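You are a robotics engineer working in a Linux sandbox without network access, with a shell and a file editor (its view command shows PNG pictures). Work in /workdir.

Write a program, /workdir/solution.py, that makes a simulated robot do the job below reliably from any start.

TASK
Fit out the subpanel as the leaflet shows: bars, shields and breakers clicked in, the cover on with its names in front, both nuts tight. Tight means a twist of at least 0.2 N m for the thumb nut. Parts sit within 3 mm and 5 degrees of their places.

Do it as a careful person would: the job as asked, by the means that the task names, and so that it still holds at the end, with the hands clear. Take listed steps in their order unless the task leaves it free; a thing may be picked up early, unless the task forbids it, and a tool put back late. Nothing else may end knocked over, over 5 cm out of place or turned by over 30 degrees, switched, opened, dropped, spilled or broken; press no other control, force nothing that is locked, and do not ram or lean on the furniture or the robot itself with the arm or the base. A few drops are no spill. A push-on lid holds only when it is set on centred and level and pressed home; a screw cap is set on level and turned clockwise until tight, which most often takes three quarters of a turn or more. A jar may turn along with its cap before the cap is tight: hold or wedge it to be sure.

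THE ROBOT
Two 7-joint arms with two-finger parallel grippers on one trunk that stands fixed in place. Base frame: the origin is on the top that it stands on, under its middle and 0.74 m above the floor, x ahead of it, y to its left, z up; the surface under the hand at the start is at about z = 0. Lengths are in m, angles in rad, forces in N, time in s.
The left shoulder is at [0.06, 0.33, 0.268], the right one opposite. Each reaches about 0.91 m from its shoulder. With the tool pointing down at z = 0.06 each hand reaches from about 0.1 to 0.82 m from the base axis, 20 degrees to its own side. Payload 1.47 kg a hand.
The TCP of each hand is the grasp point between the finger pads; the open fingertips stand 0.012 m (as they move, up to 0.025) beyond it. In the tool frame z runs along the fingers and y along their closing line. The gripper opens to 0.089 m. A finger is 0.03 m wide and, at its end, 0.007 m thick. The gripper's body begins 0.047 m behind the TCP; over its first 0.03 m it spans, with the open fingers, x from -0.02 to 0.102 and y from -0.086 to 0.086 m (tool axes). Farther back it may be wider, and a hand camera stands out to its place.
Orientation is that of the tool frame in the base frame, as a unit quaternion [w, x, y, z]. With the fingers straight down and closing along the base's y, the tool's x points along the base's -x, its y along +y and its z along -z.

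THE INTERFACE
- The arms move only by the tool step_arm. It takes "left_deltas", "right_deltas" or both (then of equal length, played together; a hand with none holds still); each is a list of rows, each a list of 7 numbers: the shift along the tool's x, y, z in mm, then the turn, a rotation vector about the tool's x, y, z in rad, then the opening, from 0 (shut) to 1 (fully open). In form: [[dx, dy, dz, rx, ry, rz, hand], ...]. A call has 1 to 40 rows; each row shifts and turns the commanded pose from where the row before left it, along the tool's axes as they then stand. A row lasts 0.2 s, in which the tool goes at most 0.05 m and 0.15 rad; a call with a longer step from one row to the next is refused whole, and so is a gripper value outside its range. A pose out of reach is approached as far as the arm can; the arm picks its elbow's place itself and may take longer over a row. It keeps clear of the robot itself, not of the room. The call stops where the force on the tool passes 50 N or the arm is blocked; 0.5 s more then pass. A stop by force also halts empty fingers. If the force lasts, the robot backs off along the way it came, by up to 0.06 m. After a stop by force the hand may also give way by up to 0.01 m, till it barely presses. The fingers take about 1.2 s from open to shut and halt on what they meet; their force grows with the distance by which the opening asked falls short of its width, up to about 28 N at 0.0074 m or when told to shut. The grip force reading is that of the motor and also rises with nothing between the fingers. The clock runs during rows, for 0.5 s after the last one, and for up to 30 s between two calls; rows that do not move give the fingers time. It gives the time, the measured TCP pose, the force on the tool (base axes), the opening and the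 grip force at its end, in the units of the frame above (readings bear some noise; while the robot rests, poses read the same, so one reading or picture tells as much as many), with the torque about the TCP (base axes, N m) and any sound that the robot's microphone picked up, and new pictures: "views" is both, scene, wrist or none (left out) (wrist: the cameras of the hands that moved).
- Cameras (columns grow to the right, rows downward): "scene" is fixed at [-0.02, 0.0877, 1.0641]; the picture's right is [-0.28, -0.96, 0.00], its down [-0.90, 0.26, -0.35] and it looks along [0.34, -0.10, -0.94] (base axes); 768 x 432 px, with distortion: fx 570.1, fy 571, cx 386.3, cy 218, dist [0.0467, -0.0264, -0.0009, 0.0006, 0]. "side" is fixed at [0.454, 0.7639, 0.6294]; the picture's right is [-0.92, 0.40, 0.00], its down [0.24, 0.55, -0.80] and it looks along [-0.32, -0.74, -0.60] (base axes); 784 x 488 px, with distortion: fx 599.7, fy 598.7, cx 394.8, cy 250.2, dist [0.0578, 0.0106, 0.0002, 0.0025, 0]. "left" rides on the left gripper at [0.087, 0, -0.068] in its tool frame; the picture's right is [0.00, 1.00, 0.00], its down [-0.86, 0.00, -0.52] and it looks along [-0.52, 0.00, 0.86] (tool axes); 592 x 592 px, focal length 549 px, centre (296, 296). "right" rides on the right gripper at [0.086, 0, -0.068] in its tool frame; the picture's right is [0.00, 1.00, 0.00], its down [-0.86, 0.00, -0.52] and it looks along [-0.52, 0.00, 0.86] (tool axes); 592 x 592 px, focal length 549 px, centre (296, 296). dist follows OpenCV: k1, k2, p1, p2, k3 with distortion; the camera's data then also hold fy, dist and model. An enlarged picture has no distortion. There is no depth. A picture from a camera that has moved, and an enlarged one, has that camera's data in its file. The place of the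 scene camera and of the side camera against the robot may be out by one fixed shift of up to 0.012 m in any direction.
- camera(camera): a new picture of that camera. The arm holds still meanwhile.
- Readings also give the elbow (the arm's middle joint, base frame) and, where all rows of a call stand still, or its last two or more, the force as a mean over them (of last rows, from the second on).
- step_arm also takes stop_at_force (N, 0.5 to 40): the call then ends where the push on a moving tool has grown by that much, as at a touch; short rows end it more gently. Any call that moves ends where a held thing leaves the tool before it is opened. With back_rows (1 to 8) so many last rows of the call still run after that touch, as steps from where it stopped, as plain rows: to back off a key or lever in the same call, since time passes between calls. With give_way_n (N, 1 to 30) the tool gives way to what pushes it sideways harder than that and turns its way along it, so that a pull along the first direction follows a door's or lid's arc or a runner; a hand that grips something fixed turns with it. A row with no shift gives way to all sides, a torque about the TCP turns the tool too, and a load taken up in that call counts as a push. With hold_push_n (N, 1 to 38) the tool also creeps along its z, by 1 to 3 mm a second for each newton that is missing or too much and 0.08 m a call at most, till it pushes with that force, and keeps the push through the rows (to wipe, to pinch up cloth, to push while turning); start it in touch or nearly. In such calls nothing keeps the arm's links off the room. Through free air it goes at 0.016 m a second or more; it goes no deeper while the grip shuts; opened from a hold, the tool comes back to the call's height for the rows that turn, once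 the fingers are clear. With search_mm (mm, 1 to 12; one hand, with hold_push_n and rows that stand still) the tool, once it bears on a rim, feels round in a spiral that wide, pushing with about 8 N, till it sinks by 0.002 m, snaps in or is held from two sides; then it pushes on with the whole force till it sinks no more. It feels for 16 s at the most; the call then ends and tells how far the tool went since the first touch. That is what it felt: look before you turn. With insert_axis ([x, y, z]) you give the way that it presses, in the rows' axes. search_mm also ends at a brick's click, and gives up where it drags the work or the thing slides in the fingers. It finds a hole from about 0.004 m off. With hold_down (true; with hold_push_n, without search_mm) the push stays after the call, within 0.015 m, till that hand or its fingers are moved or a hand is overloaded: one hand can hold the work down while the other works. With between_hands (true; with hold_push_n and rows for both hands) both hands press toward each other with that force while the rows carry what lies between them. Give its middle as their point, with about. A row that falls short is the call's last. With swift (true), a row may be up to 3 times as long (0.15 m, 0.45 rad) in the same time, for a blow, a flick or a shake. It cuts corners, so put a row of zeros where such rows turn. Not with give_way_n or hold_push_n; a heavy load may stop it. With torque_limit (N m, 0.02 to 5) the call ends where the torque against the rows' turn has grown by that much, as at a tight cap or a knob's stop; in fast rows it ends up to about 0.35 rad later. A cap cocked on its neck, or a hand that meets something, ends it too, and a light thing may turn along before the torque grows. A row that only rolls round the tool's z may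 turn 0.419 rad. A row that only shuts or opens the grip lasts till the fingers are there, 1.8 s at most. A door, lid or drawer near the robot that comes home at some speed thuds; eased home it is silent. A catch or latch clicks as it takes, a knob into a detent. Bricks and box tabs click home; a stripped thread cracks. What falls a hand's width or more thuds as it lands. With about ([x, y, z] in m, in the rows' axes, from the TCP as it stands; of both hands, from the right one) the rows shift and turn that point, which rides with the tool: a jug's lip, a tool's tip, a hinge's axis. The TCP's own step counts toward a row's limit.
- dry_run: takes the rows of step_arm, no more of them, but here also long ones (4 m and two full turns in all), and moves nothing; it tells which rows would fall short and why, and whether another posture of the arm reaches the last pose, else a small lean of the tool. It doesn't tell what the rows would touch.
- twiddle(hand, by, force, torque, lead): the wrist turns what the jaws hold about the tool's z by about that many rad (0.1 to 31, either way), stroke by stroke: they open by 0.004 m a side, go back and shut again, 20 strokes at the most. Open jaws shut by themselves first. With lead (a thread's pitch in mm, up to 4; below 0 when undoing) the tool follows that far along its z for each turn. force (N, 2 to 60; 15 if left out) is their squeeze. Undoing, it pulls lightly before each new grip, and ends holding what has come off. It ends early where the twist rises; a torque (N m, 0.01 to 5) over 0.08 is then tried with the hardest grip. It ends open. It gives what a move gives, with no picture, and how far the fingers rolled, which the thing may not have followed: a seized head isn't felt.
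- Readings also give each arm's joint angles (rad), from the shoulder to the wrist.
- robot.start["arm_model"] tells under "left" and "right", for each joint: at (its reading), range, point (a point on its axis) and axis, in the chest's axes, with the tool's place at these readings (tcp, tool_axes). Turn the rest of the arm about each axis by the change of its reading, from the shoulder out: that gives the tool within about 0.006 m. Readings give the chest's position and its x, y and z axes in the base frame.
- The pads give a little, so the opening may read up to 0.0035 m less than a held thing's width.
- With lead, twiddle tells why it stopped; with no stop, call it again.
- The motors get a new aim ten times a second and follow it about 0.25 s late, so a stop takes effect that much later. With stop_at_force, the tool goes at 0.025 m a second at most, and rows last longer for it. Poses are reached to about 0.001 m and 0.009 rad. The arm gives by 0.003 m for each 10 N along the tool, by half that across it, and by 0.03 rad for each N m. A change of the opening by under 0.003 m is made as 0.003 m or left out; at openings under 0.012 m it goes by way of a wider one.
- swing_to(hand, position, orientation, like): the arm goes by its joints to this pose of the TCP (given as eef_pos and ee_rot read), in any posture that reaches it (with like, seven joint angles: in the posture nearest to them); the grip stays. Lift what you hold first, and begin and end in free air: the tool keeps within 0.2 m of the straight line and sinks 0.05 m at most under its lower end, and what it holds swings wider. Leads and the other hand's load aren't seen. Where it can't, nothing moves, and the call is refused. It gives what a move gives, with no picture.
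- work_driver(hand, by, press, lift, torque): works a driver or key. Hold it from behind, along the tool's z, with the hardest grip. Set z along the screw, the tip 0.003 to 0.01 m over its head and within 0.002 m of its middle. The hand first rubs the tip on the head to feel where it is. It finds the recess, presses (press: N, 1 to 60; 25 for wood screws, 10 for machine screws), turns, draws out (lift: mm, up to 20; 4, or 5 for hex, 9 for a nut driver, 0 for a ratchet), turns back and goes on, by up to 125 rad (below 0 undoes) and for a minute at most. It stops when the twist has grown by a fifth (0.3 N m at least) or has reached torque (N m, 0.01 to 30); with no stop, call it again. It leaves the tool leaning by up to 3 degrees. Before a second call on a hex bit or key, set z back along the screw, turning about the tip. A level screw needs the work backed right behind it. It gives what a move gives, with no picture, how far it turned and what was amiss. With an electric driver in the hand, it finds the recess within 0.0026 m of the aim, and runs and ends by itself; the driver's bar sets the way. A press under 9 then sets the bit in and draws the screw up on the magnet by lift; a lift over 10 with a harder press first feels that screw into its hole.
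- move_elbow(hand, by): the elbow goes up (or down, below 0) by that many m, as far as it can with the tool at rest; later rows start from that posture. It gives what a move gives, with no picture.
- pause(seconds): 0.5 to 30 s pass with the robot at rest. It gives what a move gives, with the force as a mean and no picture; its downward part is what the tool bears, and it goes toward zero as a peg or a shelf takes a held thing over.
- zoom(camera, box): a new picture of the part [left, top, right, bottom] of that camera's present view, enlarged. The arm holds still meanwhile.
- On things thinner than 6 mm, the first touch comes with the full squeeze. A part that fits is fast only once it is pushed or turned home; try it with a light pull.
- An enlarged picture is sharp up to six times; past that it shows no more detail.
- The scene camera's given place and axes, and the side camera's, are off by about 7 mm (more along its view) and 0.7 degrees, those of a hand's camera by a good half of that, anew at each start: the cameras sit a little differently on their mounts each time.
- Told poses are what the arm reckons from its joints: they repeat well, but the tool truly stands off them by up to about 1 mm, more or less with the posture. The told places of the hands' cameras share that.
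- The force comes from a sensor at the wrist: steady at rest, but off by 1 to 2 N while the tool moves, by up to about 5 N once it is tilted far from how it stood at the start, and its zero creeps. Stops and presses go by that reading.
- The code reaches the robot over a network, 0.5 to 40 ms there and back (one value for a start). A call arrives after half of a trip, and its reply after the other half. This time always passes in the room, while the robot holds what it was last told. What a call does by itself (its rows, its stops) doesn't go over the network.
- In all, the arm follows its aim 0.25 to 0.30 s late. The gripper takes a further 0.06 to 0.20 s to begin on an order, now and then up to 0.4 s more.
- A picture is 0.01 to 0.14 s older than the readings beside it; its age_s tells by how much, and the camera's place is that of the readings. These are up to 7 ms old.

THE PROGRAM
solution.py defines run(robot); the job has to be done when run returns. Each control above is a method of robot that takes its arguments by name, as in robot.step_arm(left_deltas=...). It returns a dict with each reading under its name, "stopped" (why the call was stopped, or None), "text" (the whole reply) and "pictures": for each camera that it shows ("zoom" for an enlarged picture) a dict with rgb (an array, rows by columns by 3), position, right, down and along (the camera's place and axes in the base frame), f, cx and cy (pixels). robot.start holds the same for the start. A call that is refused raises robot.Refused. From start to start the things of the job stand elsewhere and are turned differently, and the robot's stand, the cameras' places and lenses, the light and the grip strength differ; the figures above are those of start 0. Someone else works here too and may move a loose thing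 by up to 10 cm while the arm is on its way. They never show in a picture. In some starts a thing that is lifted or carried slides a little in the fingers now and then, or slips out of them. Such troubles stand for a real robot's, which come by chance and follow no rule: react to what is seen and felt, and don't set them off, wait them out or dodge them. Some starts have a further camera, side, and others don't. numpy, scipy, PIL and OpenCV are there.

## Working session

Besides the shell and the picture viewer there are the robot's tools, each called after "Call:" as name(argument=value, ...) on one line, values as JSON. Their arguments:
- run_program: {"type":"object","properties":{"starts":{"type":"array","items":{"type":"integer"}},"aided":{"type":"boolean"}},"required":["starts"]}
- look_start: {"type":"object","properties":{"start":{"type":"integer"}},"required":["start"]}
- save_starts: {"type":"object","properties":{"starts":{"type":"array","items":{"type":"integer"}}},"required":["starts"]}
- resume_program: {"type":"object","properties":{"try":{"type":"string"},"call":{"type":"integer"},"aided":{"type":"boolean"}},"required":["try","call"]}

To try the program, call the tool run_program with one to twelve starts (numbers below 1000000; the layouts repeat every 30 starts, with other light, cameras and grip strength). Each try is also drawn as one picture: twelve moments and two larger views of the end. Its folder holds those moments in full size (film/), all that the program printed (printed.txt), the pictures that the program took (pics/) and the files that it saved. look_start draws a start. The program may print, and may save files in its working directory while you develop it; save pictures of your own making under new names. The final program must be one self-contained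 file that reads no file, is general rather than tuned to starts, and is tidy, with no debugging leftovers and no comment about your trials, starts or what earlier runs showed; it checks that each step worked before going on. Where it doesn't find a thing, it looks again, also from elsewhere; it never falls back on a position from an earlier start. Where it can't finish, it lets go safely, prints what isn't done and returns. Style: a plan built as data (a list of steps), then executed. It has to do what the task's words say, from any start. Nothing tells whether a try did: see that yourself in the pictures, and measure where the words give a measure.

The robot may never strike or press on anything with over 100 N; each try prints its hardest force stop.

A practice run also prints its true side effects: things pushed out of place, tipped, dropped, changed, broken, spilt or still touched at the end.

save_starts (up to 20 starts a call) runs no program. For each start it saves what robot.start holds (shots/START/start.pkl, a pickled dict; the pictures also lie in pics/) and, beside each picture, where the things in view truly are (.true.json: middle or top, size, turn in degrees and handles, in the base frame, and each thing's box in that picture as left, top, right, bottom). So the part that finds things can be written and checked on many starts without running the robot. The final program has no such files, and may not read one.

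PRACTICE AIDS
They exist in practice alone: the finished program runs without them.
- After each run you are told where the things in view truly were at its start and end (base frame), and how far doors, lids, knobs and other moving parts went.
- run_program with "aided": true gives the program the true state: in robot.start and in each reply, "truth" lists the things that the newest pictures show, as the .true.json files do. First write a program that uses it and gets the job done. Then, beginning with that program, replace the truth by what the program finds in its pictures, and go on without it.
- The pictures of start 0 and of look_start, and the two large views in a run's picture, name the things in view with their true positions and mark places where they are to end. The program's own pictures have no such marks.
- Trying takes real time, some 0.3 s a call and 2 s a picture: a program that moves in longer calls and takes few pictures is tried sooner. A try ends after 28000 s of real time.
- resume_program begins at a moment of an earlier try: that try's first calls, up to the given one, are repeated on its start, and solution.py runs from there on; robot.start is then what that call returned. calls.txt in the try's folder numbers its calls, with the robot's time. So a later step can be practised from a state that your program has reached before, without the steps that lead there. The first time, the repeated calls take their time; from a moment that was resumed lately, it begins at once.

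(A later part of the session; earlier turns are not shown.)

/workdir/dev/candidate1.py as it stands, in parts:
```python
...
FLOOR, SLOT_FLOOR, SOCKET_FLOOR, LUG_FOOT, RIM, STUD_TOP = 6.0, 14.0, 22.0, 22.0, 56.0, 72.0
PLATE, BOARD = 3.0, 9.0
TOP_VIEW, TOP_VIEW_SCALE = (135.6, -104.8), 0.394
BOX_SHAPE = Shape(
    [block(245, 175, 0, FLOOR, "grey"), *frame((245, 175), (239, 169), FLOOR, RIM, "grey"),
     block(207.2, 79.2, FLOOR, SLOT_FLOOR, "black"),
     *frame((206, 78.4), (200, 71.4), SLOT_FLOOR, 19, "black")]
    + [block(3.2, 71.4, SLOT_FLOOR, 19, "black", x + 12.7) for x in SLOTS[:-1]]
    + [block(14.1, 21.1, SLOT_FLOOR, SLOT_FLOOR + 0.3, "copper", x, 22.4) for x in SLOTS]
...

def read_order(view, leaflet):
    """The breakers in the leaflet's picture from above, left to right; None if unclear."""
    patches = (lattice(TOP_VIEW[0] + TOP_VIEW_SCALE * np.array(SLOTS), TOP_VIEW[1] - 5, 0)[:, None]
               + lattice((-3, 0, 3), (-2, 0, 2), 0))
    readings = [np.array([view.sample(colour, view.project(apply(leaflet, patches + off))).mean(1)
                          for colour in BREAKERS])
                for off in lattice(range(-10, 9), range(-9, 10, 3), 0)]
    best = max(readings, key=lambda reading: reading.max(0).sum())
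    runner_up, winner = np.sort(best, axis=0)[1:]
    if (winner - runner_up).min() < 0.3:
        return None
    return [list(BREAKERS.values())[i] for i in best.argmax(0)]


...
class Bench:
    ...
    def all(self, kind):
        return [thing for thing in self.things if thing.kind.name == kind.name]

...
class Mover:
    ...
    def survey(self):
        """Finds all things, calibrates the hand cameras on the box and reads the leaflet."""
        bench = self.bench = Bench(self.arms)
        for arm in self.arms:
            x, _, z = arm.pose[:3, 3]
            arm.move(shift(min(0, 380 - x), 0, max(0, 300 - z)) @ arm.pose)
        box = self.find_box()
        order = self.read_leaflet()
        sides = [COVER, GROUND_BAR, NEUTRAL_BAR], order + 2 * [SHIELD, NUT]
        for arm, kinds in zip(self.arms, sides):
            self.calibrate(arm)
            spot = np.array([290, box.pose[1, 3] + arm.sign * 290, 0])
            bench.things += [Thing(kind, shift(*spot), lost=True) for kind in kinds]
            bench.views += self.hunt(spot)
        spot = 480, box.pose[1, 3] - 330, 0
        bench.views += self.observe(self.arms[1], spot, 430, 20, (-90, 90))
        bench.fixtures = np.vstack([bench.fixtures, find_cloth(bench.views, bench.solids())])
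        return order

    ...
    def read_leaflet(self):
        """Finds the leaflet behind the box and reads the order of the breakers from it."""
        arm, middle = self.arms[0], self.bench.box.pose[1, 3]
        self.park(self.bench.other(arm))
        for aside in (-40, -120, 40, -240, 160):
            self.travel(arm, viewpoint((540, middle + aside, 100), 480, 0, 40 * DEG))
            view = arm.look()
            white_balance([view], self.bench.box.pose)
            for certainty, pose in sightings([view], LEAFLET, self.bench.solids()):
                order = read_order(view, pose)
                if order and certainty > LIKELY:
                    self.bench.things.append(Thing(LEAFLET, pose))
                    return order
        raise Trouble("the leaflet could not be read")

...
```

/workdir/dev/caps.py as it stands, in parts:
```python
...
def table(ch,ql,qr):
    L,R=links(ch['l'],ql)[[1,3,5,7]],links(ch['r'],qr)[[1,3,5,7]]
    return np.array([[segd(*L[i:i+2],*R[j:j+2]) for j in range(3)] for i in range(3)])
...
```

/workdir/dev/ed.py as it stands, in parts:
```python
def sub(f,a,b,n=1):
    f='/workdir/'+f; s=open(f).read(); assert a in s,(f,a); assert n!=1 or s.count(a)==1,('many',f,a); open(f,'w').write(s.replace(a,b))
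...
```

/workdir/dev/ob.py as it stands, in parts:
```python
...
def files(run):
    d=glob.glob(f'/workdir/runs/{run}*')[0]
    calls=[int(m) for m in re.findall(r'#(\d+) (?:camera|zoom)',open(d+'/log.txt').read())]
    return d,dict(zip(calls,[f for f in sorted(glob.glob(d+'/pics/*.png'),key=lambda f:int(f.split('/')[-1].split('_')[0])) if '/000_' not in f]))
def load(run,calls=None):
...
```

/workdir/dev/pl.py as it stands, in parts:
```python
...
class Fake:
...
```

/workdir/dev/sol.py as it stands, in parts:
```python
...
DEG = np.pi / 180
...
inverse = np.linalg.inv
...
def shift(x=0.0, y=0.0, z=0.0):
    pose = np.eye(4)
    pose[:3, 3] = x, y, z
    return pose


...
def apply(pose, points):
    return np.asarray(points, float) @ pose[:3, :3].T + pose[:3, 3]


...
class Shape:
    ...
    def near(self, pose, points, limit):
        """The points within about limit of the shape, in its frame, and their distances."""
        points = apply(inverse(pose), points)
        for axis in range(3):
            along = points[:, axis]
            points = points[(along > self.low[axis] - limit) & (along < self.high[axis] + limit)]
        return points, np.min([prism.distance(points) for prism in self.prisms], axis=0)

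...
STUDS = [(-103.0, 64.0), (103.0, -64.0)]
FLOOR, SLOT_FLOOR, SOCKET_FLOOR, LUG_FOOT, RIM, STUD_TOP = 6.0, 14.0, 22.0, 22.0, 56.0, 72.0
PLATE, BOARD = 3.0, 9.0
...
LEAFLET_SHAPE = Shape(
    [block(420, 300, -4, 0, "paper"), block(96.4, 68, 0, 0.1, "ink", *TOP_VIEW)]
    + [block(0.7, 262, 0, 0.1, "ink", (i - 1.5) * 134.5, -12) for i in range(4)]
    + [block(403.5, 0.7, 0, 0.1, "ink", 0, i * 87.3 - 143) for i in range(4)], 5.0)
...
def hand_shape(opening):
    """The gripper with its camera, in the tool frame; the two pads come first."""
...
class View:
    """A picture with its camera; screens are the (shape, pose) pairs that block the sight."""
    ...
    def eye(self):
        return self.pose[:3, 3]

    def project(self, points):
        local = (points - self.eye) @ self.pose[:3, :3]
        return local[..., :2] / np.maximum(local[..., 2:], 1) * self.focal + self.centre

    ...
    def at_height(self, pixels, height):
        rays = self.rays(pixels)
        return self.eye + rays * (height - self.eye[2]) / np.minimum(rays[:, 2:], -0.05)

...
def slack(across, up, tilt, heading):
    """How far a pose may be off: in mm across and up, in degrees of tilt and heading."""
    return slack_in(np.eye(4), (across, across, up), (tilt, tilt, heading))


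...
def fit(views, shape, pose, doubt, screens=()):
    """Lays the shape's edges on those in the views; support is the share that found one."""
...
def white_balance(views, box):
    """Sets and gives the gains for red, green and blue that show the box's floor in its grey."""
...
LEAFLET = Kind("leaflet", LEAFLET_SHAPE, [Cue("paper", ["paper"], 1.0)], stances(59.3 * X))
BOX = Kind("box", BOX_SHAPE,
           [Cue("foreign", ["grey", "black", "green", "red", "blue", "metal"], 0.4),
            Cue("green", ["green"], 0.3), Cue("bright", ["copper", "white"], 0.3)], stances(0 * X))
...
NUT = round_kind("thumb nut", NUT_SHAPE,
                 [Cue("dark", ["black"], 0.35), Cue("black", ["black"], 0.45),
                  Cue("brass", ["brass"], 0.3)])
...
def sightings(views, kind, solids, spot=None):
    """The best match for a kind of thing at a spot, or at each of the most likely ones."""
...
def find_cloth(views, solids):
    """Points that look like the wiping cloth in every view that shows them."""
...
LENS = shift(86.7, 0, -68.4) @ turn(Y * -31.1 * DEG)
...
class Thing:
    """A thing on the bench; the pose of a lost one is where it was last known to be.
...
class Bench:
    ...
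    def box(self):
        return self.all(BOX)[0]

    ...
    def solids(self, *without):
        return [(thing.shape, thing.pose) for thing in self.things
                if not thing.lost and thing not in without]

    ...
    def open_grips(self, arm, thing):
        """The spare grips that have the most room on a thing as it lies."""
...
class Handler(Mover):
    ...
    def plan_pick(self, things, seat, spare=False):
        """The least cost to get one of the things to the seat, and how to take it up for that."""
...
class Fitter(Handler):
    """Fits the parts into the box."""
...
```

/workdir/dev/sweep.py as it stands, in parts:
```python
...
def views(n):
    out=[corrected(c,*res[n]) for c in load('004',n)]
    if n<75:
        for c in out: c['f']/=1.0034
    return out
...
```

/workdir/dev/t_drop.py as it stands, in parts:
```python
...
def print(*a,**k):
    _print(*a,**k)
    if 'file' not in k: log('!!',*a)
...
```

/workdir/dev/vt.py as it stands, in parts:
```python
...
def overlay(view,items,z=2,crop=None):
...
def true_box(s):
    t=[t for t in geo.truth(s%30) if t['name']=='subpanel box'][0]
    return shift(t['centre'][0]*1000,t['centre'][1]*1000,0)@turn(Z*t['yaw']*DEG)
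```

```bash
cd /workdir; cat dev/vt.py dev/pk.py dev/fs.py | head -150; grep -n "def pic" -A12 dev/geo.py; ls runs/038_start264330/pics | grep png | head -40 | tr '\n' ' '; sed -n 1,110p src/c_vision.py
```

```text
import sys; sys.path.insert(0,'/workdir/dev')
from sol import *
import pickle, geo, time, glob
from montage import montage
np.set_printoptions(precision=2, suppress=True, linewidth=200)
def fmt(p): return f"{p[:3,3].round(1)} r{(turn_of(p)/DEG).round(2)}"
def fstep(s): return f"{s[:3].round(2)} {(s[3:]/DEG).round(2)}"
def data(run): return pickle.load(open(glob.glob(f'/workdir/runs/{run}/data.pkl')[0],'rb'))
def mkview(d,mount=np.eye(4)): return View(d['pic'],mount,[(hand_shape(round(d['opening'])),d['tool'])] if 'tool' in d else [])
def overlay(view,items,z=2,crop=None):
    im=cv2.resize(view.rgb[...,::-1].clip(0,255).astype(np.uint8),None,fx=z,fy=z,interpolation=cv2.INTER_CUBIC); allp=[]
    for shape,pose in items:
        p=Probe(view,shape,pose,5,[i for i in items if i[1] is not pose])
        if not len(p.points): continue
        off,w=p.match(np.zeros(len(p.points)),0.8); allp.append(p.pixels)
        for q,k in zip(p.pixels,w): cv2.circle(im,tuple(int(a) for a in np.rint(((q+.5)*z-.5)*16)),12,(0,255,255) if k>0.25 else (255,0,255),-1,cv2.LINE_AA,4)
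    if crop:
        c=(view.project(apply(items[0][1],items[0][0].middle))*z); im=cv2.getRectSubPix(im,(crop,crop),tuple(map(float,c)))
    return im
def true_box(s):
    t=[t for t in geo.truth(s%30) if t['name']=='subpanel box'][0]
    return shift(t['centre'][0]*1000,t['centre'][1]*1000,0)@turn(Z*t['yaw']*DEG)
from vt import *
ims=[]
for n,cam in ((9,'side'),(3,'side'),(7,'side'),(12,'side')):
    s=pickle.load(open(f'/workdir/shots/{n}/start.pkl','rb'))
    v=View(s['pictures'][cam]); im=v.rgb[...,::-1].astype(np.uint8).copy()
    P=v.project(np.array([[532,496,0],[532,496,315.],[532,496,500]])).astype(int).tolist(); cv2.line(im,P[0],P[2],(0,0,255),1); cv2.circle(im,P[1],4,(0,0,255),1)
    ims.append(cv2.resize(im,(700,420)))
cv2.imwrite('/tmp/m.png',np.vstack([np.hstack(ims[i:i+2]) for i in (0,2)]))
"""kinematic rehearsal of fetch"""
from pl import *
def setup(run):
    log=open(files(run)[0]+'/log.txt').read(); n=int(re.findall(r'#(\d+) camera',log.split('\nsurvey')[1])[0])
    V=load(run,list(range(n+1))); f=Fitter(Fake(int(run.split('start')[1]))); f.bench.things=V[n].things
    f.bench.views=[v for c,v in V.items() if c<n and v.eye[2]>330]; return f
def rehearse(f,kind,S):
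    out=[]
    for _ in range(7):
        c,way=f.plan_pick(f.bench.all(kind),S)
        if not way: c,way=f.plan_pick(f.bench.all(kind),S,True)
        if not way: return out+['NOGRIP']
        arm,thing,grip,tool=way; arm.load,arm.grip=thing,grip._replace(tool=inverse(thing.pose)@tool)
        out.append(f"{arm.side[0]}{np.arccos(-grip.tool[2,2])/DEG:.0f}")
        if np.isfinite(f.seat_cost(arm,thing,arm.grip,S)): arm.load=None; return out+['ok']
        if np.isfinite(f.plan_hand_over(arm,thing,arm.grip,S)[0]): arm.load=None; return out+['over']
        tools=f.placements(arm)
        if not tools: arm.load=None; return out+['NOSPOT']
        thing.pose=f.best_stopover(arm,tools,S)@inverse(arm.grip.tool); arm.load=None
        out.append(f"({thing.middle[0]:.0f},{thing.middle[1]:.0f} t{np.arccos(np.clip(thing.pose[2,2],-1,1))/DEG:.0f})")
    return out+['LOOP']
def one(run):
    f=setup(run); rng=np.random.default_rng(int(run[9:])); f.bench.things=[t for t in f.bench.things if t.kind is not NUT and t.kind is not SHIELD]
    for kind,st in ((SHIELD,1),(SHIELD,2),(NUT,1),(NUT,2)):
        while True:
            p=shift(rng.uniform(170,450),rng.uniform(-450,-60))@turn(Z*rng.uniform(0,7))@kind.stances[st]; p=shift(z=-apply(p,kind.shape.skin)[:,2].min())@p
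            t=Thing(kind,p)
            if norm(f.bench.points(f.arms[0])-t.middle,axis=1).min()>25 and not f.bench.in_box(t): break
        f.bench.things.append(t); t0=time.time(); m=t.middle[:2].round()
        print(run[9:],kind.name[:3],st,m,*rehearse(f,kind,seat(f,kind.name)),f'{time.time()-t0:.0f}s',flush=True); f.bench.things.remove(t)
if __name__=='__main__':
    from multiprocessing import Pool
    with Pool(2) as p: p.map(one,['030_start24','030_start26','029_start17','029_start18','029_start20','029_start21'],1)
22:def pic(path):
23-    path=path.replace('.png','')
24-    c=json.load(open(path+'.json'))
25-    for k in ('position','right','down','along'): c[k]=np.array(c[k])
26-    c['rgb']=cv2.imread(path+'.png')[...,::-1].copy(); return c
000_left.png 000_right.png 000_scene.png 000_side.png 008_left.png 012_left.png 016_left.png 020_left.png 023_left.png 027_left.png 030_left.png 034_left.png 038_left.png 046_right.png 049_right.png 053_right.png 056_right.png 060_right.png 064_right.png 068_right.png 073_right.png 080_left.png 095_left.png 100_left.png 110_left.png 117_right.png 128_right.png 142_left.png 155_left.png 159_left.png 170_left.png 187_right.png 196_right.png 208_right.png 216_right.png 241_left.png 250_left.png 264_right.png 274_right.png 290_left.png # ---------------------------------------------------------------- vision

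class View:
    """A picture with its camera; screens are the (shape, pose) pairs that block the sight."""

    def __init__(self, picture, mount, screens, balance=1.0):
        self.focal = np.array([picture["f"], picture.get("fy", picture["f"])])
        self.centre = np.array([picture["cx"], picture["cy"]]) - 0.5
        rgb = np.asarray(picture["rgb"], np.float32)
        if picture.get("dist") is not None:
            matrix = np.vstack([np.c_[np.diag(self.focal), self.centre], Z])
            rgb = cv2.undistort(rgb, matrix, np.asarray(picture["dist"], float))
        self.rgb = cv2.GaussianBlur(rgb, (0, 0), 0.7)
        self.size = np.array(rgb.shape[1::-1])
        self.told = shift(*np.array(picture["position"]) * 1000)
        axes = np.stack([picture["right"], picture["down"], picture["along"]], 1)
        self.told[:3, :3] = Rotation.from_matrix(axes).as_matrix()
        self.pose, self.screens, self.balance = self.told @ mount, screens, balance

    @property
    def eye(self):
        return self.pose[:3, 3]

    def project(self, points):
        local = (points - self.eye) @ self.pose[:3, :3]
        return local[..., :2] / np.maximum(local[..., 2:], 1) * self.focal + self.centre

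    def rays(self, pixels):
        flat = (np.atleast_2d(pixels) - self.centre) / self.focal
        return np.c_[flat, np.ones(len(flat))] @ self.pose[:3, :3].T

    def at_height(self, pixels, height):
        rays = self.rays(pixels)
        return self.eye + rays * (height - self.eye[2]) / np.minimum(rays[:, 2:], -0.05)

    def scale(self, points):
        """Pixels to the mm at these points."""
        return self.focal[0] / np.maximum((points - self.eye) @ self.pose[:3, 2], 30)

    def frames(self, pixels, border=3):
        return ((pixels > border) & (pixels < self.size - 1 - border)).all(-1)

    def cast(self, rays, solids, grow=1.0):
        """How far along each ray a screen or one of the solids is met, and the colour there."""
        reach, colours = np.full(len(rays), np.inf), np.full(len(rays), "", "U8")
        for shape, pose in [*self.screens, *solids]:
            aside = norm(np.cross(unit(rays), apply(pose, shape.middle) - self.eye), axis=1)
            near = np.flatnonzero(aside < shape.radius + 2 * grow)
            if len(near):
                met, prisms = shape.cast(pose, self.eye, rays[near], grow)
                ahead = met < reach[near]
                reach[near[ahead]], colours[near[ahead]] = met[ahead], shape.colours[prisms[ahead]]
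        return reach, colours

    def sees(self, points, screens=()):
        seen = self.frames(self.project(points))
        seen[seen] = self.cast(points[seen] - self.eye, screens)[0] > 1
        return seen

    def shows(self, shape, pose, screens):
        """The share of a shape that is in sight."""
        points = shape.skin[::len(shape.skin) // 100 + 1]
        return self.sees(apply(pose, points) + 3 * Z, screens).mean()

    def ridges(self, solids):
        """For eight directions, where an edge runs that way that is none of the solids' edges."""
        dx, dy = (cv2.Sobel(self.rgb, -1, *order) / 8 for order in ((1, 0), (0, 1)))
        strength = np.sqrt((dx ** 2 + dy ** 2).sum(2))
        doubled = np.arctan2(2 * (dx * dy).sum(2), (dx ** 2 - dy ** 2).sum(2))
        crest = cv2.Canny(np.uint8(self.rgb), 16, 28, L2gradient=True) > 0
        ridges = [crest * strength / (strength + 8) * ramp(-np.cos(doubled - turned), 0.5, 0.9)
                  for turned in np.arange(8, dtype=np.float32) * np.pi / 4]
        for shape, pose in solids:
            probe = Probe(self, shape, pose, 1)
            half = probe.edges[:, 3:6] @ pose[:3, :3].T * shape.spacing / 2
            ends = np.stack([self.project(probe.points + way) for way in (-half, half)], 1)
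            du, dv = (ends[:, 1] - ends[:, 0]).T
            for i, ridge in enumerate(ridges):
                alike = np.cos(2 * np.arctan2(dv, du) - i * np.pi / 4) > 0.3
                cv2.polylines(ridge, list(np.int32(ends[alike].round())), False, 0.0, 4)
        return ridges

    def index(self, pixels):
        columns, rows = np.moveaxis(np.rint(pixels.clip(0, self.size - 1)).astype(int), -1, 0)
        return rows, columns

    def sample(self, look, pixels):
        return self.likeness[look][self.index(pixels)] / 255

    def likeness(self):
        """For each look that a surface may have, how well each pixel fits it, from 0 to 255."""
        balanced = self.rgb * np.float32(self.balance / 255)
        hue, depth, value = cv2.split(cv2.cvtColor(balanced, cv2.COLOR_RGB2HSV))
        depth, value = depth * ramp(value, 0.03, 0.15), value.clip(0, 1)

        def tint(middle, width, pale, full):
            off = np.abs((hue - middle + 180) % 360 - 180)
            return ramp(off, width + 6, width) * ramp(depth, pale, full)

        looks = {"red": tint(352, 14, 0.1, 0.2), "green": tint(135, 35, 0.1, 0.22),
                 "blue": tint(225, 15, 0.24, 0.34), "yellow": tint(49, 8, 0.5, 0.64),
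                 "brass": tint(43, 7, 0.25, 0.4) * ramp(value, 0.15, 0.3),
                 "orange": tint(17, 8, 0.55, 0.68)}
        wood = tint(32, 22, 0.08, 0.22)
        grey = (1 - wood) * ramp(depth, 0.45, 0.3) * (1 - looks["red"]) * (1 - looks["green"])
        light = value / cv2.blur(value, (81, 81)).clip(0.05)
        pale = value * (1 - depth)
        looks.update(grey=grey, foreign=1 - wood, bright=ramp(light, 0.9, 1.3), value=value,
                     paper=ramp(pale / np.percentile(pale, 90), 0.6, 0.8) * ramp(depth, 0.3, 0.2),
```

```bash
cd /workdir/dev; cat pl.py | head -40; cat > lf.py <<'E'
from pl import *
R='/workdir/runs/038_start264330/pics/'
def V(n):
    p=geo.pic(glob.glob(R+f'{n:03d}_*.png')[0]); v=View(p,np.eye(4),[]); v.screens=[(hand_shape(89),v.pose@inverse(CAM))] ; return v
CAM=LENS@np.array([[0,-1,0,0],[1,0,0,0],[0,0,1,0],[0,0,0,1.]])
def scene():
    f=Fitter(Fake(264330)); b=f.bench
    b.things=[Thing(BOX,true_box(264330))]
    v=V(12); white_balance([v],b.box.pose)
    c,pose=next(sightings([v],LEAFLET,b.solids())); print('leaflet',c,fmt(pose),apply(pose,[(210,-150,0),(210,150,0),(-210,-150,0)]))
    b.things.append(Thing(LEAFLET,pose))
    b.views=[V(n) for n in (46,49,53,56,60,64,68,73)]; bal=white_balance(b.views[:4],b.box.pose)
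    for v in b.views: v.balance=bal
    cl=find_cloth(b.views,b.solids()); print('cloth',len(cl),cl.min(0),cl.max(0))
    return f,cl
if __name__=='__main__':
    f,cl=scene(); b=f.bench; base=b.fixtures
    pickle.dump((b.box.pose,b.things[1].pose,cl),open('/tmp/lf.pkl','wb'))
    nut=Thing(NUT,shift(507,-196,0)); b.things.append(nut)
    print('gap',LEAFLET_SHAPE.near(b.things[1].pose,nut.points,50)[1].min(), apply(inverse(b.things[1].pose),nut.middle))
    S=b.box.pose@shift(*STUDS[1],RIM+PLATE)
    for name,fx in (('all',np.vstack([base,cl])),('no cloth',base),('no fence',np.vstack([b.posts[0].skin,cl])),('neither',b.posts[0].skin)):
        b.fixtures=fx
        print(name,f.plan_pick([nut],S)[0],f.plan_pick([nut],S,True)[0],len(b.open_grips(f.arms[1],nut)))
E
python3 lf.py
```

```text
from ob import *
class Fake:
    def __init__(s,n): s.start=pickle.load(open(f'/workdir/shots/{n%30}/start.pkl','rb'))
def world(run,call):
    f=Fitter(Fake(int(run.split('start')[1]))); f.bench.things=load(run,[call])[call].things; return f
def seat(f,name):
    return f.bench.box.pose@next(s.seat for s in make_plan([BREAKERS[c] for c in 'green red blue blue red green red blue'.split()]) if s.kind.name==name)
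def ways(f,name,S=None):
    S=seat(f,name) if S is None else S; kind=KINDS[name]
    for thing,arm,grip in itertools.product(f.bench.all(kind),f.arms,kind.grips):
        c,tool=f.bench.best_tool(arm,thing,grip,thing.pose)
        if np.isfinite(c): print(thing.middle.round(),arm.side,grip.width,grip.tool[:3,2],grip.tool[:3,0],f'cost {c:.2f} pen {grip.penalty:.2f} seat {f.seat_cost(arm,thing,grip,S):.2f} over {f.plan_hand_over(arm,thing,grip,S)[0]:.2f}')
if __name__=='__main__':
    ways(world(sys.argv[1],int(sys.argv[2])),sys.argv[3])
leaflet 0.6986262419211461 [594.3  62.6 132.5] r[ 39.86 -46.56 -84.83] [[ 493.57 -145.9    18.62]
 [ 665.13 -147.4   264.72]
 [ 523.49  272.63    0.32]]
cloth 2419 [ 490. -480.   10.] [ 680. -270.  120.]
gap 35.309623062137916 [ 258.51 -150.78  -21.2 ]
all 2.3677217141759783 3.4182409202948425 34
no cloth 2.3677217141759783 3.4182409202948425 34
no fence 2.3677217141759783 3.4182409202948425 34
neither 2.3677217141759783 3.4182409202948425 34
```

```bash
cd /workdir/dev; sed -i 's/v=V(12)/v=V(16)/' lf.py; python3 lf.py; grep -o '"name": "[^"]*"' ../shots/264330/pics/000_scene.true.json | sort | uniq -c
```

```text
leaflet 0.6181374869225068 [556.7  18.4 161.3] r[ 44.13 -49.54 -85.54] [[ 460.97 -184.93   34.42]
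 [ 612.59 -196.41  293.03]
 [ 500.87  233.14   29.58]]
cloth 2419 [ 490. -480.   10.] [ 680. -270.  120.]
gap 34.539685536557045 [ 216.34 -149.09  -53.84]
all inf 20.222753621220747 2
no cloth 17.134328510908173 18.779304900459824 2
no fence inf 6.825127490833073 4
neither 16.896657928429708 6.825127490833073 4
      3 "name": "fifteen amp breaker"
      1 "name": "ground bar"
      2 "name": "lug shield"
      1 "name": "neutral bar"
      1 "name": "panel cover"
      1 "name": "subpanel box"
      2 "name": "thirty amp breaker"
      2 "name": "thumb nut"
      3 "name": "twenty amp breaker"
```

```bash
cd /workdir/dev; cat > lf2.py <<'E'
from lf import *
box,leaf,cl=pickle.load(open('/tmp/lf.pkl','rb'))
cv2.imwrite('/tmp/m.png',np.hstack([overlay(V(n),[(LEAFLET_SHAPE,leaf)],z=1.4) for n in (16,554)]))
for d in sorted(glob.glob('/workdir/runs/03[0-6]*/obs.pkl')):
    O=pickle.load(open(d,'rb'))
    for n,p,l in O[-1]['things']:
        if n=='leaflet': print(d.split('/')[3],apply(p,[(210,-150,0),(-210,-150,0)]).round().ravel(), (np.arccos(p[2,2])/DEG).round(1))
E
python3 lf2.py
```

```text
030_start23 [ 493. -198.   -1.  480.  222.    2.] 58.9
030_start24 [ 504. -196.   13.  484.  223.   14.] 59.0
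030_start25 [ 499. -186.   16.  499.  234.   20.] 59.7
030_start26 [ 503. -197.   10.  523.  223.    6.] 59.3
031_start23 [ 490. -196.    1.  484.  224.   -1.] 59.3
031_start24 [ 512. -198.   10.  495.  221.    8.] 59.3
031_start25 [ 501. -188.   12.  508.  232.   11.] 59.0
031_start27 [ 505. -141.   11.  503.  279.    9.] 59.2
032_start23 [ 491. -189.    0.  481.  231.    1.] 59.2
032_start24 [ 505. -197.   13.  483.  223.   15.] 59.1
032_start27 [ 497. -138.   14.  492.  282.   15.] 59.2
032_start29 [ 494. -191.    5.  486.  229.    4.] 59.3
033_start60 [ 493. -178.    4.  511.  242.    9.] 59.0
033_start62 [ 475. -130.   16.  496.  290.   13.] 59.2
033_start63 [ 491. -190.   11.  500.  230.   14.] 58.9
033_start65 [ 496. -196.    6.  505.  224.   16.] 61.1
033_start70 [ 482. -194.   10.  495.  226.    9.] 59.5
033_start72 [ 500. -207.    6.  505.  213.    5.] 58.9
033_start76 [ 502. -137.   10.  508.  283.   12.] 59.0
033_start82 [ 528. -206.   -1.  505.  213.    3.] 59.0
033_start86 [ 497. -196.   11.  515.  224.   12.] 59.1
033_start89 [ 489. -198.    9.  481.  222.    4.] 59.2
```

View /tmp/m.png

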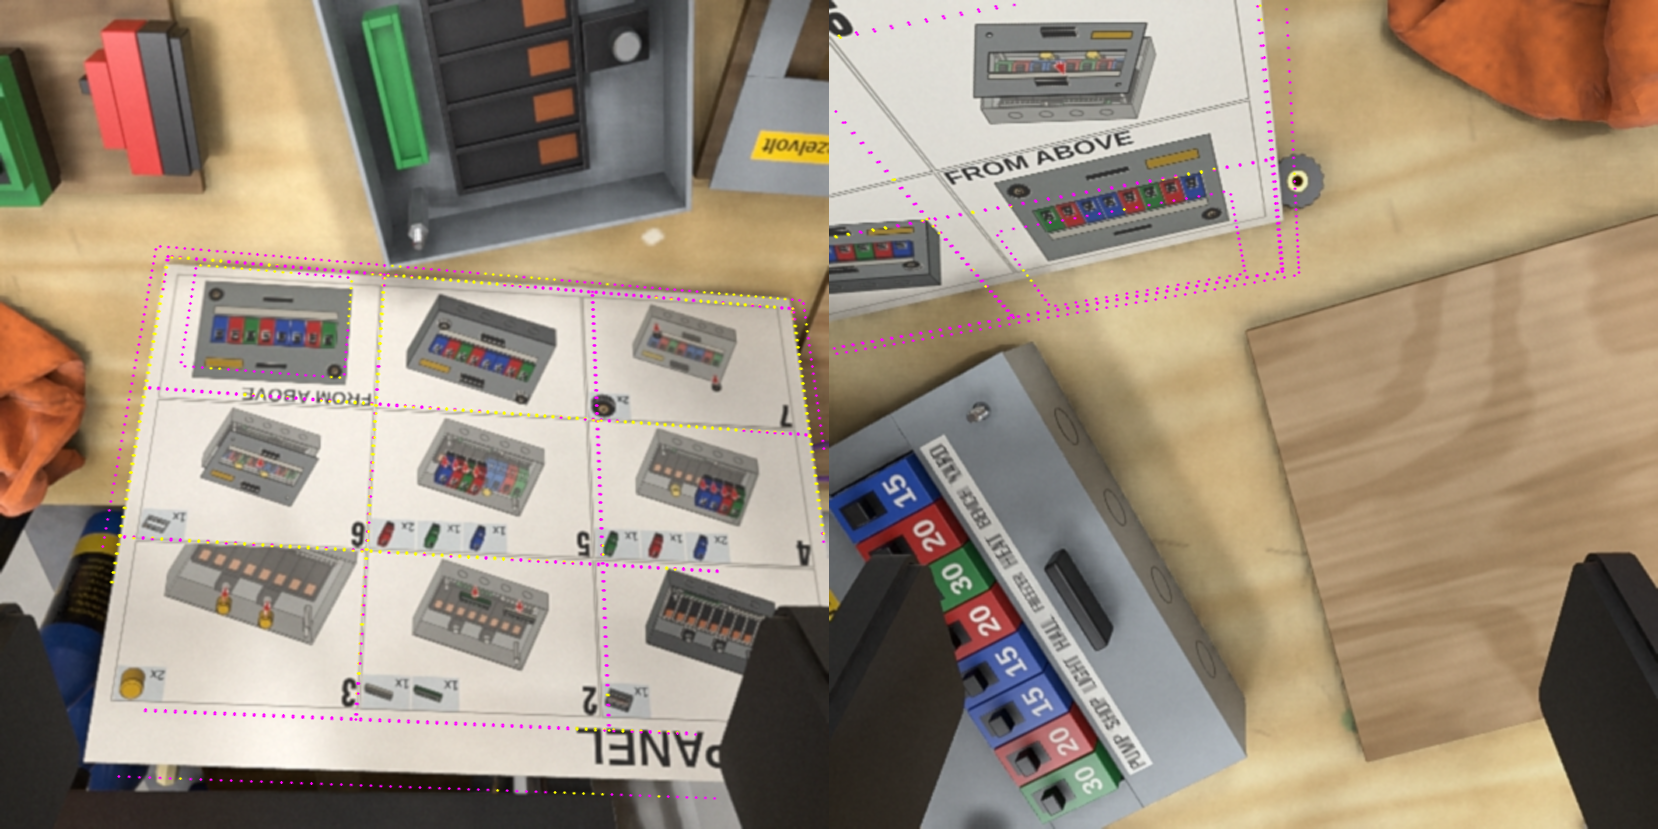

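```bash
cd /workdir; sed -n 110,295p src/c_vision.py
```

```text
                     paper=ramp(pale / np.percentile(pale, 90), 0.6, 0.8) * ramp(depth, 0.3, 0.2),
                     white=grey * ramp(pale / cv2.blur(pale, (81, 81)).clip(0.05), 0.9, 1.5),
                     black=ramp(light, 0.9, 0.55),
                     dark=np.maximum(grey * ramp(light, 1.4, 0.8), ramp(light, 0.6, 0.35)))
        return {name: np.uint8(255 * look) for name, look in looks.items()}


Cue = namedtuple("Cue", "look colours weight")
PALE = ["white", "metal"]
BOX_GREY = np.array([0.96, 1.0, 1.04])


def colour_score(view, shape, pose, cues, screens):
    """How much more a view has the cues' looks on a shape at this pose than round it.

    Pale flanks mirror the wood, so they count little.
    """
    middle = apply(pose, shape.middle)
    cell = np.clip(shape.radius / 18, 1.5, 8)
    steps = np.arange(-1.15 * shape.radius - 4 * cell, 1.15 * shape.radius + 5 * cell, cell)
    pixels = view.project(middle) + lattice(steps, steps) * view.scale(middle)
    rays = view.rays(pixels)
    reach, met = shape.cast(pose, view.eye, rays)
    flank = shape.cast(shift(z=0.2) @ pose, view.eye, rays)[0] > reach - 0.1
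    weights = np.where(flank & np.isin(shape.colours, PALE)[met], 0.1, 1)
    limit = np.where(met < 0, view.focal[0] / view.scale(middle), reach)
    seen = view.frames(pixels) & (view.cast(rays, screens, 0.0)[0] > limit)
    score = 0.0
    for cue in cues:
        on = np.isin(shape.colours, cue.colours)[met]
        grown = cv2.dilate(np.uint8(on).reshape(len(steps), -1), np.ones((5, 5), np.uint8))
        inside, round_it = (view.sample(cue.look, pixels) @ mask / max(mask.sum(), 1)
                            for mask in (on * seen * weights, (grown.ravel() > on) * seen))
        score += cue.weight * max(inside - round_it, 0)
    return score


class Probe:
    """The contrast in a picture across the visible edges of a shape."""

    def __init__(self, view, shape, pose, reach, screens=()):
        edges = shape.edges
        sight = apply(inverse(pose), view.eye) - edges[:, :3]
        one, other = ((sight * edges[:, i:i + 3]).sum(1) > 0 for i in (6, 9))
        edges = edges[np.where(edges[:, 12] > 0, one ^ other, one | other)]
        edges = edges[view.sees(apply(pose, edges[:, :3]), screens)]
        rays = apply(pose, edges[:, :3]) - view.eye
        self.edges = edges[shape.cast(pose, view.eye, rays, -0.2)[0] > 1]
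        self.points, self.reach = apply(pose, self.edges[:, :3]), reach
        self.pixels = view.project(self.points)
        along = unit(view.project(self.points + self.edges[:, 3:6] @ pose[:3, :3].T) - self.pixels)
        across = np.c_[-along[:, 1], along[:, 0]]
        self.gain = np.stack([((view.project(self.points + 0.1 * axis) - self.pixels)
                               * across).sum(1) * 10 for axis in (X, Y, Z)], 1)
        self.contrast = np.zeros((len(self.points), 2 * reach + 1))
        if len(self.points):
            steps = np.arange(-reach - 0.5, reach + 1)[:, None]
            lines = self.pixels[:, None] + steps * across[:, None]
            colours = sum(cv2.remap(view.rgb, np.float32(lines + aside * along[:, None]), None,
                                    cv2.INTER_LINEAR, borderMode=cv2.BORDER_REPLICATE)
                          for aside in (-1.5, 0, 1.5)) / 3
            self.contrast = norm(np.diff(colours, axis=1), axis=2)

    def jacobian(self, origin):
        """Pixels across each edge for a nudge of the shape about origin."""
        return np.c_[self.gain, np.cross(self.points - origin, self.gain)]

    def peaks(self):
        """Where the contrast peaks along each line, and how clearly (0 for no peak)."""
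        before, here, after = self.contrast[:, :-2], self.contrast[:, 1:-1], self.contrast[:, 2:]
        fine = 0.5 * (after - before) / np.maximum(2 * here - before - after, 1e-3)
        nearby = maximum_filter1d(self.contrast, 7, axis=1)[:, 1:-1]
        peak = (here > before) & (here >= after) & (here > 0.5 * nearby) & (here > 3)
        return np.arange(1 - self.reach, self.reach) + fine * peak, peak * here / (here + 12)

    def match(self, moved, width):
        """How far each edge, moved by so many pixels, is off its peak, and the weight of that."""
        places, clarity = self.peaks
        off = places - moved[:, None]
        weights = clarity * np.exp(-0.5 * (off / width) ** 2)
        best = np.arange(len(off)), weights.argmax(1)
        return off[best], weights[best]


def slack(across, up, tilt, heading):
    """How far a pose may be off: in mm across and up, in degrees of tilt and heading."""
    return slack_in(np.eye(4), (across, across, up), (tilt, tilt, heading))


def slack_in(axes, shifts, turns):
    """The same along and about the axes of a pose; each column is one likely nudge."""
    return np.kron(np.eye(2), axes[:3, :3]) * np.r_[shifts, np.multiply(turns, DEG)]


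def rough_step(probes, origin, doubt):
    """The nudge that lays the most edges on contrast, found by narrowing random search."""
    jacobian = np.vstack([probe.jacobian(origin) for probe in probes]) @ doubt
    clarity = np.vstack([probe.peaks[1] for probe in probes])
    thin = len(clarity) // 700 + 1
    jacobian, clarity = jacobian[::thin], np.pad(clarity[::thin], ((0, 0), (3, 3)))
    draw, lines = np.random.default_rng(0), np.arange(len(clarity))[:, None]
    steps = draw.normal(size=(1500, 6))
    for share, blur in ((0.4, 1.6), (0.2, 1.2), (0.1, 0.9), (0.05, 0.7)):
        places = np.rint(jacobian @ steps.T).astype(int) + clarity.shape[1] // 2
        scores = gaussian_filter1d(clarity, blur)[lines, places.clip(0, clarity.shape[1] - 1)]
        best = steps[np.argsort(-scores.sum(0) * (1 - 0.004 * (steps ** 2).sum(1)))[:20]]
        steps = np.vstack([best, best.repeat(30, 0) + draw.normal(size=(600, 6)) * share])
    return doubt @ best[0]


Fit = namedtuple("Fit", "pose support count")


def fit(views, shape, pose, doubt, screens=()):
    """Lays the shape's edges on those in the views; support is the share that found one."""
    guess, scale = pose, max(view.scale(apply(pose, shape.middle)) for view in views)
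    sizes, stiffness = norm(doubt, axis=0), 2 * inverse(doubt @ doubt.T)
    wide = int(np.clip(2 * scale * (sizes[:3].max() + shape.radius * sizes[3:].max()), 6, 60))
    for reach in (wide, wide // 3 + 5, 5):
        probes = [Probe(view, shape, pose, reach, screens) for view in views]
        jacobians = [probe.jacobian(pose[:3, 3]) for probe in probes]
        jacobian = np.vstack(jacobians)
        if len(jacobian) < 10:
            return Fit(guess, 0.0, 0)
        drift, step = step_between(guess, pose), np.zeros(6)
        if reach > 5:
            step = rough_step(probes, pose[:3, 3], doubt * (1 if reach == wide else 0.3))
        for width in (1.5, 1.2, 1.0, 0.8, 0.8):
            off, weights = np.hstack([probe.match(part @ step, width)
                                      for probe, part in zip(probes, jacobians)])
            step = step + np.linalg.solve(jacobian.T * weights @ jacobian + stiffness,
                                          jacobian.T * weights @ off - stiffness @ (drift + step))
        pose = nudged(pose, step)
    return Fit(pose, float(np.minimum(2 * weights, 1).mean()), len(weights))


def white_balance(views, box):
    """Sets and gives the gains for red, green and blue that show the box's floor in its grey."""
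    points, normals, colours = BOX_SHAPE.patches
    floor = apply(box, points[(colours == "grey") & (normals[:, 2] > 0)]) + 2 * Z
    seen = [view.rgb[view.index(view.project(floor))][view.sees(floor, [(BOX_SHAPE, box)])]
            for view in views]
    balance = unit(BOX_GREY) / np.median(unit(np.vstack([BOX_GREY, *seen])), axis=0)
    for view in views:
        view.balance = balance
    return balance


def mount_equations(view, shape, guess, pose):
    """How a shape's offset in a view bears on its pose and on the mount: weighted rows of both."""
    seen = fit([view], shape, guess, slack(1.5, 1.5, 0.5, 0.5))
    probe = Probe(view, shape, seen.pose, 3)
    by_shape = probe.jacobian(pose[:3, 3])
    by_mount = -probe.jacobian(view.eye) @ np.kron(np.eye(2), view.pose[:3, :3])
    weight = 20 * ramp(seen.support, 0.3, 0.6) / max(len(by_shape), 1)
    return np.sqrt(weight) * np.c_[by_shape, by_mount, by_shape @ step_between(pose, seen.pose)]


def fit_mount(views, shape, guesses):
    """How the camera truly sits on the hand, and the pose of a shape that stands on the table.

    The guesses are the poses at which the shape appears in each of the views. Once the mount is
    roughly known, the open fingers serve as a near mark.
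    """
    mount, pose = inverse(views[0].told) @ views[0].pose, guesses[0]
    doubt = np.r_[slack(50, 0.7, 0.1, 20).diagonal(), 4, 4, 8, np.full(3, 0.6 * DEG)]
    for with_fingers in (False, False, True, True):
        off = np.r_[0, 0, pose[2, 3], swing(Z, pose[:3, 2]), step_between(np.eye(4), mount)]
        rows = [np.c_[np.eye(12), -off] / doubt[:, None]]
        for view, guess in zip(views, guesses):
            rows.append(mount_equations(view, shape, guess, pose))
            if with_fingers:
                unscreened, tool = copy.copy(view), view.screens[0][1]
                unscreened.screens = []
                rows.append(mount_equations(unscreened, OPEN_FINGERS, tool, tool))
                rows[-1][:, :6] = 0
        rows = np.vstack(rows)
        step = np.linalg.lstsq(rows[:, :12], rows[:, 12], rcond=None)[0]
        pose, mount = nudged(pose, step[:6]), nudged(mount, step[6:])
        guesses = [pose] * len(views)
        for view in views:
            view.pose = view.told @ mount
    return mount, pose
```

```bash
cd /workdir/dev; cat > lf3.py <<'E'
from fs import *
def ground(view,pose):
    low=apply(pose,LEAFLET_SHAPE.low*(0,1,1))
    return shift(*view.at_height(view.project(low),0)[0]-low)@pose
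def cs(p): return apply(p,[(210,-150,0),(-210,-150,0)]).round().ravel().astype(int)
def one(run):
    log=open(files(run)[0]+'/log.txt').read(); n=int(re.findall(r'#(\d+) camera',log.split('\nsurvey')[1])[0])
    lc=int(re.findall(r'seen leaflet \[(\d+)\]',log)[-1])
    V=load(run,list(range(n+1))); leaf=[t for t in V[n].things if t.kind is LEAFLET][0]
    mounts={v.o['side']:v.o['mount'] for v in V.values()}
    views=[v for c,v in V.items() if lc<=c<n]
    for v in views: v.pose=v.told@mounts[v.o['side']]
    solids=[(t.shape,t.pose) for t in V[n].things if t is not leaf]
    g=ground(V[lc],leaf.pose); t0=time.time()
    a=fit([V[lc]],LEAFLET_SHAPE,g,slack(5,2,0.5,1.5),solids)
    b=fit(views[1:],LEAFLET_SHAPE,a.pose,slack(5,2,0.5,1.5),solids); t1=time.time()-t0
    c=fit(views,LEAFLET_SHAPE,b.pose,slack(5,5,0.5,1.5),solids)
    print(run,cs(leaf.pose),'|',cs(a.pose),f'{a.support:.2f} |',cs(b.pose),f'{b.support:.2f} |',cs(c.pose),f'{c.support:.2f} {t1:.1f}s',flush=True)
if __name__=='__main__':
    from multiprocessing import Pool
    with Pool(2) as p: p.map(one,[d.split('/')[3] for d in sorted(glob.glob('/workdir/runs/03[0-6]*/obs.pkl'))],1)
E
python3 lf3.py
```

```text
030_start24 [ 504 -196   13  484  223   14] | [ 513 -199    9  498  220    6] 0.87 | [ 514 -203    7  496  217    6] 0.78 | [ 514 -201    6  495  219    8] 0.78 0.4s
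030_start23 [ 493 -198   -1  480  222    2] | [ 491 -201    6  483  219    8] 0.84 | [ 492 -199    5  485  221    6] 0.83 | [ 492 -199    6  485  221    6] 0.82 0.7s
030_start25 [ 499 -186   16  499  234   20] | [ 508 -196    7  516  224    5] 0.82 | [ 512 -196    4  515  224    6] 0.70 | [ 512 -196    4  516  224    5] 0.71 0.2s
030_start26 [ 503 -197   10  523  223    6] | [ 495 -195    8  517  224    6] 0.81 | [ 499 -196    6  516  223    6] 0.79 | [ 499 -196    5  516  223    6] 0.75 0.3s
031_start23 [ 490 -196    1  484  224   -1] | [ 490 -199    8  486  221    5] 0.87 | [ 492 -199    5  485  221    5] 0.85 | [ 492 -199    6  485  221    6] 0.82 0.3s
031_start24 [ 512 -198   10  495  221    8] | [ 513 -200    8  498  220    6] 0.86 | [ 514 -203    7  496  217    7] 0.78 | [ 514 -201    7  495  218    8] 0.78 0.2s
031_start25 [ 501 -188   12  508  232   11] | [ 508 -196    7  515  224    5] 0.82 | [ 512 -196    5  515  224    6] 0.70 | [ 512 -196    5  516  224    5] 0.72 0.3s
031_start27 [ 505 -141   11  503  279    9] | [ 508 -140   10  506  280    7] 0.77 | [ 511 -140    5  505  280    6] 0.84 | [ 510 -140    8  505  280    6] 0.73 0.3s
032_start23 [ 491 -189    0  481  231    1] | [ 490 -199    8  485  221    5] 0.86 | [ 493 -198    4  485  221    6] 0.83 | [ 492 -199    5  485  221    6] 0.80 0.3s
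032_start24 [ 505 -197   13  483  223   15] | [ 513 -200    8  498  220    6] 0.87 | [ 514 -202    7  496  218    6] 0.75 | [ 514 -202    6  495  218    8] 0.77 0.3s
032_start27 [ 497 -138   14  492  282   15] | [ 511 -142    7  502  278   10] 0.76 | [ 511 -141    5  505  279    7] 0.84 | [ 510 -140    8  505  280    7] 0.75 0.2s
032_start29 [ 494 -191    5  486  229    4] | [ 493 -193    8  486  227    6] 0.81 | [ 497 -193    5  483  226    7] 0.73 | [ 496 -194    7  484  226    6] 0.71 0.3s
033_start60 [ 493 -178    4  511  242    9] | [ 490 -185    6  511  235    8] 0.80 | [ 489 -184    5  512  235    6] 0.77 | [ 490 -184    6  512  235    6] 0.74 0.3s
033_start62 [ 475 -130   16  496  290   13] | [ 482 -129    7  505  290    5] 0.84 | [ 484 -130    5  505  289    5] 0.85 | [ 484 -130    5  504  289    5] 0.83 0.3s
033_start63 [ 491 -190   11  500  230   14] | [ 495 -193    8  506  227    6] 0.86 | [ 497 -194    6  505  226    5] 0.81 | [ 497 -194    6  505  226    6] 0.80 0.4s
033_start65 [ 496 -196    6  505  224   16] | [ 502 -193    6  516  227    8] 0.83 | [ 501 -191    6  516  228    7] 0.84 | [ 501 -192    7  518  228    6] 0.82 0.4s
033_start70 [ 482 -194   10  495  226    9] | [ 483 -196    8  493  224    6] 0.79 | [ 485 -196    6  492  224    5] 0.79 | [ 486 -196    5  491  224    5] 0.78 0.5s
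033_start76 [ 502 -137   10  508  283   12] | [ 505 -134    7  511  286    9] 0.80 | [ 506 -132    5  511  288    7] 0.83 | [ 505 -132    6  514  288    5] 0.80 0.3s
033_start72 [ 500 -207    6  505  213    5] | [ 502 -208    8  515  212    6] 0.84 | [ 504 -209    5  513  211    7] 0.73 | [ 504 -209    5  513  211    7] 0.74 0.6s
033_start82 [ 528 -206   -1  505  213    3] | [ 518 -207    6  499  212    9] 0.80 | [ 519 -206    6  501  213    6] 0.77 | [ 519 -206    5  500  213    6] 0.75 0.3s
033_start86 [ 497 -196   11  515  224   12] | [ 498 -198    7  514  222    9] 0.78 | [ 499 -196    5  517  224    6] 0.80 | [ 499 -196    6  516  224    6] 0.77 0.4s
033_start89 [ 489 -198    9  481  222    4] | [ 496 -196    7  482  224    9] 0.78 | [ 497 -194    5  484  225    7] 0.79 | [ 496 -194    8  483  225    7] 0.74 0.3s
```

```bash
cd /workdir/dev; python3 - <<'E'
from ed import *
sub('src/f_skills.py','''        bench.fixtures = np.vstack([bench.fixtures, find_cloth(bench.views, bench.solids())])
''','''        leaflet, = bench.all(LEAFLET)
        leaflet.pose = fit(bench.views, LEAFLET_SHAPE, leaflet.pose, slack(5, 2, 0.5, 1.5),
                           bench.solids(leaflet)).pose
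        bench.fixtures = np.vstack([bench.fixtures, find_cloth(bench.views, bench.solids())])
''')
sub('src/f_skills.py','''                order = read_order(view, pose)
''','''                pose = stood_on_table(view, pose, self.bench.solids())
                order = read_order(view, pose)
''')
sub('src/c_vision2.py','''def read_order(view, leaflet):''','''def stood_on_table(view, leaflet, solids):
    """The leaflet's pose, moved along the line of sight till its foot is on the table."""
    foot = apply(leaflet, LEAFLET_SHAPE.low * Y)
    guess = shift(*view.at_height(view.project(foot), LEAFLET_FOOT)[0] - foot) @ leaflet
    return fit([view], LEAFLET_SHAPE, guess, slack(5, 3, 0.7, 1.5), solids).pose


def read_order(view, leaflet):''')
sub('src/b_shapes.py','PLATE, BOARD = 3.0, 9.0','PLATE, BOARD, LEAFLET_FOOT = 3.0, 9.0, 5.5')
E
./build.sh; cp candidate1.py ../solution.py
cat > lf4.py <<'E'
from pl import *
CAM=LENS@np.array([[0,-1,0,0],[1,0,0,0],[0,0,1,0],[0,0,0,1.]])
def cs(p): return apply(p,[(210,-150,0),(-210,-150,0)]).round().ravel().astype(int)
def one(d):
    n=int(d.split('start')[1]); fs=[f for f in sorted(glob.glob(d+'/pics/0[0-2]*_left.png')) if '/000' not in f]
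    out=[]
    for f in fs:
        v=View(geo.pic(f),np.eye(4),[])
        if abs(np.arccos(-v.pose[2,2])/DEG-40)>4: continue
        v.screens=[(hand_shape(89),v.pose@inverse(CAM))]; box=true_box(n); white_balance([v],box); S=[(BOX_SHAPE,box)]
        c,p=next(sightings([v],LEAFLET,S)); q=stood_on_table(v,p,S)
        o=lambda p:''.join(k.name[0] for k in read_order(v,p) or [])
        sp=lambda p:fit([v],LEAFLET_SHAPE,p,slack(.1,.1,.02,.02),S).support
        print(n,f'{c:.2f}',cs(p),f'{sp(p):.2f}',o(p),'|',cs(q),f'{sp(q):.2f}',o(q),flush=True)
if __name__=='__main__':
    from multiprocessing import Pool
    with Pool(2) as p: p.map(one,sorted(glob.glob('/workdir/runs/03[78]_*')),1)
E
python3 lf4.py
```

```text
121 0.63 [ 488 -234   25  497  186   20] 0.44  | [ 512 -238   15  507  182   14] 0.83 32112321
124 0.75 [ 501 -198   13  494  222   16] 0.80 32112321 | [ 498 -196   15  497  224   13] 0.82 32112321
126 0.76 [ 505 -186    9  501  234    9] 0.76 32112321 | [ 504 -186   10  501  233    9] 0.76 32112321
127 0.65 [ 512 -153    4  517  267    4] 0.55 32112321 | [ 510 -159    6  520  261    2] 0.77 32112321
128 0.80 [ 479 -225    8  485  195    3] 0.79 32112321 | [ 479 -225    8  484  194    4] 0.79 32112321
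129 0.81 [ 512 -297   12  505  123    8] 0.83 32112321 | [ 512 -297   12  505  123    8] 0.83 32112321
131 0.81 [ 493 -134   18  516  285   16] 0.82 32112321 | [ 493 -134   18  516  285   16] 0.82 32112321
133 0.78 [ 485 -188   12  497  232    9] 0.77 32112321 | [ 485 -188   12  497  232    9] 0.78 32112321
134 0.82 [ 511 -181    9  496  239    6] 0.83 32112321 | [ 512 -181    9  496  238    7] 0.84 32112321
135 0.68 [506 -98  21 487 322  20] 0.53 32112321 | [520 -97   9 501 322   7] 0.79 32112321
137 0.81 [ 497 -231    4  519  189    3] 0.79 32112321 | [ 498 -232    3  517  187    5] 0.80 32112321
138 0.80 [ 517 -201   14  503  219   11] 0.80 32112321 | [ 517 -201   13  503  219   11] 0.82 32112321
137 0.83 [ 496 -231    4  521  188    3] 0.81 32112321 | [ 497 -231    4  517  188    6] 0.83 32112321
139 0.79 [ 509 -192   12  520  228   11] 0.74 32112321 | [ 509 -192   13  520  228   11] 0.74 32112321
140 0.81 [ 490 -146    5  500  274    5] 0.78 32112321 | [ 487 -144    6  503  276    3] 0.80 32112321
141 0.79 [ 498 -120    6  502  300    8] 0.81 32112321 | [ 495 -118    8  504  302    6] 0.84 32112321
144 0.82 [ 517 -198    7  501  221    5] 0.84 32112321 | [ 517 -198    7  501  221    5] 0.84 32112321
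143 0.81 [ 491 -196    5  487  224    5] 0.86 32112321 | [ 491 -196    5  487  224    5] 0.86 32112321
145 0.78 [ 504 -198    6  508  222    3] 0.88 32112321 | [ 503 -197    6  509  223    3] 0.87 32112321
147 0.80 [ 504 -140    7  502  280    5] 0.84 32112321 | [ 504 -140    7  502  280    5] 0.84 32112321
148 0.82 [ 492 -308   19  507  112   16] 0.82 32112321 | [ 492 -308   19  506  112   16] 0.82 32112321
264330 0.62 [ 461 -185   34  501  233   30] 0.42 32112321 | [ 481 -187   20  509  232   17] 0.82 32112321
500012 0.80 [ 494 -129    8  511  291    8] 0.81 32112321 | [ 492 -127   10  513  292    6] 0.85 32112321
731405 0.79 [ 494 -197   10  515  223    8] 0.80 32112321 | [ 493 -197   11  515  223    8] 0.81 32112321
90412 0.80 [ 520 -205    3  501  215    7] 0.79 32112321 | [ 516 -203    5  502  217    6] 0.81 32112321
```

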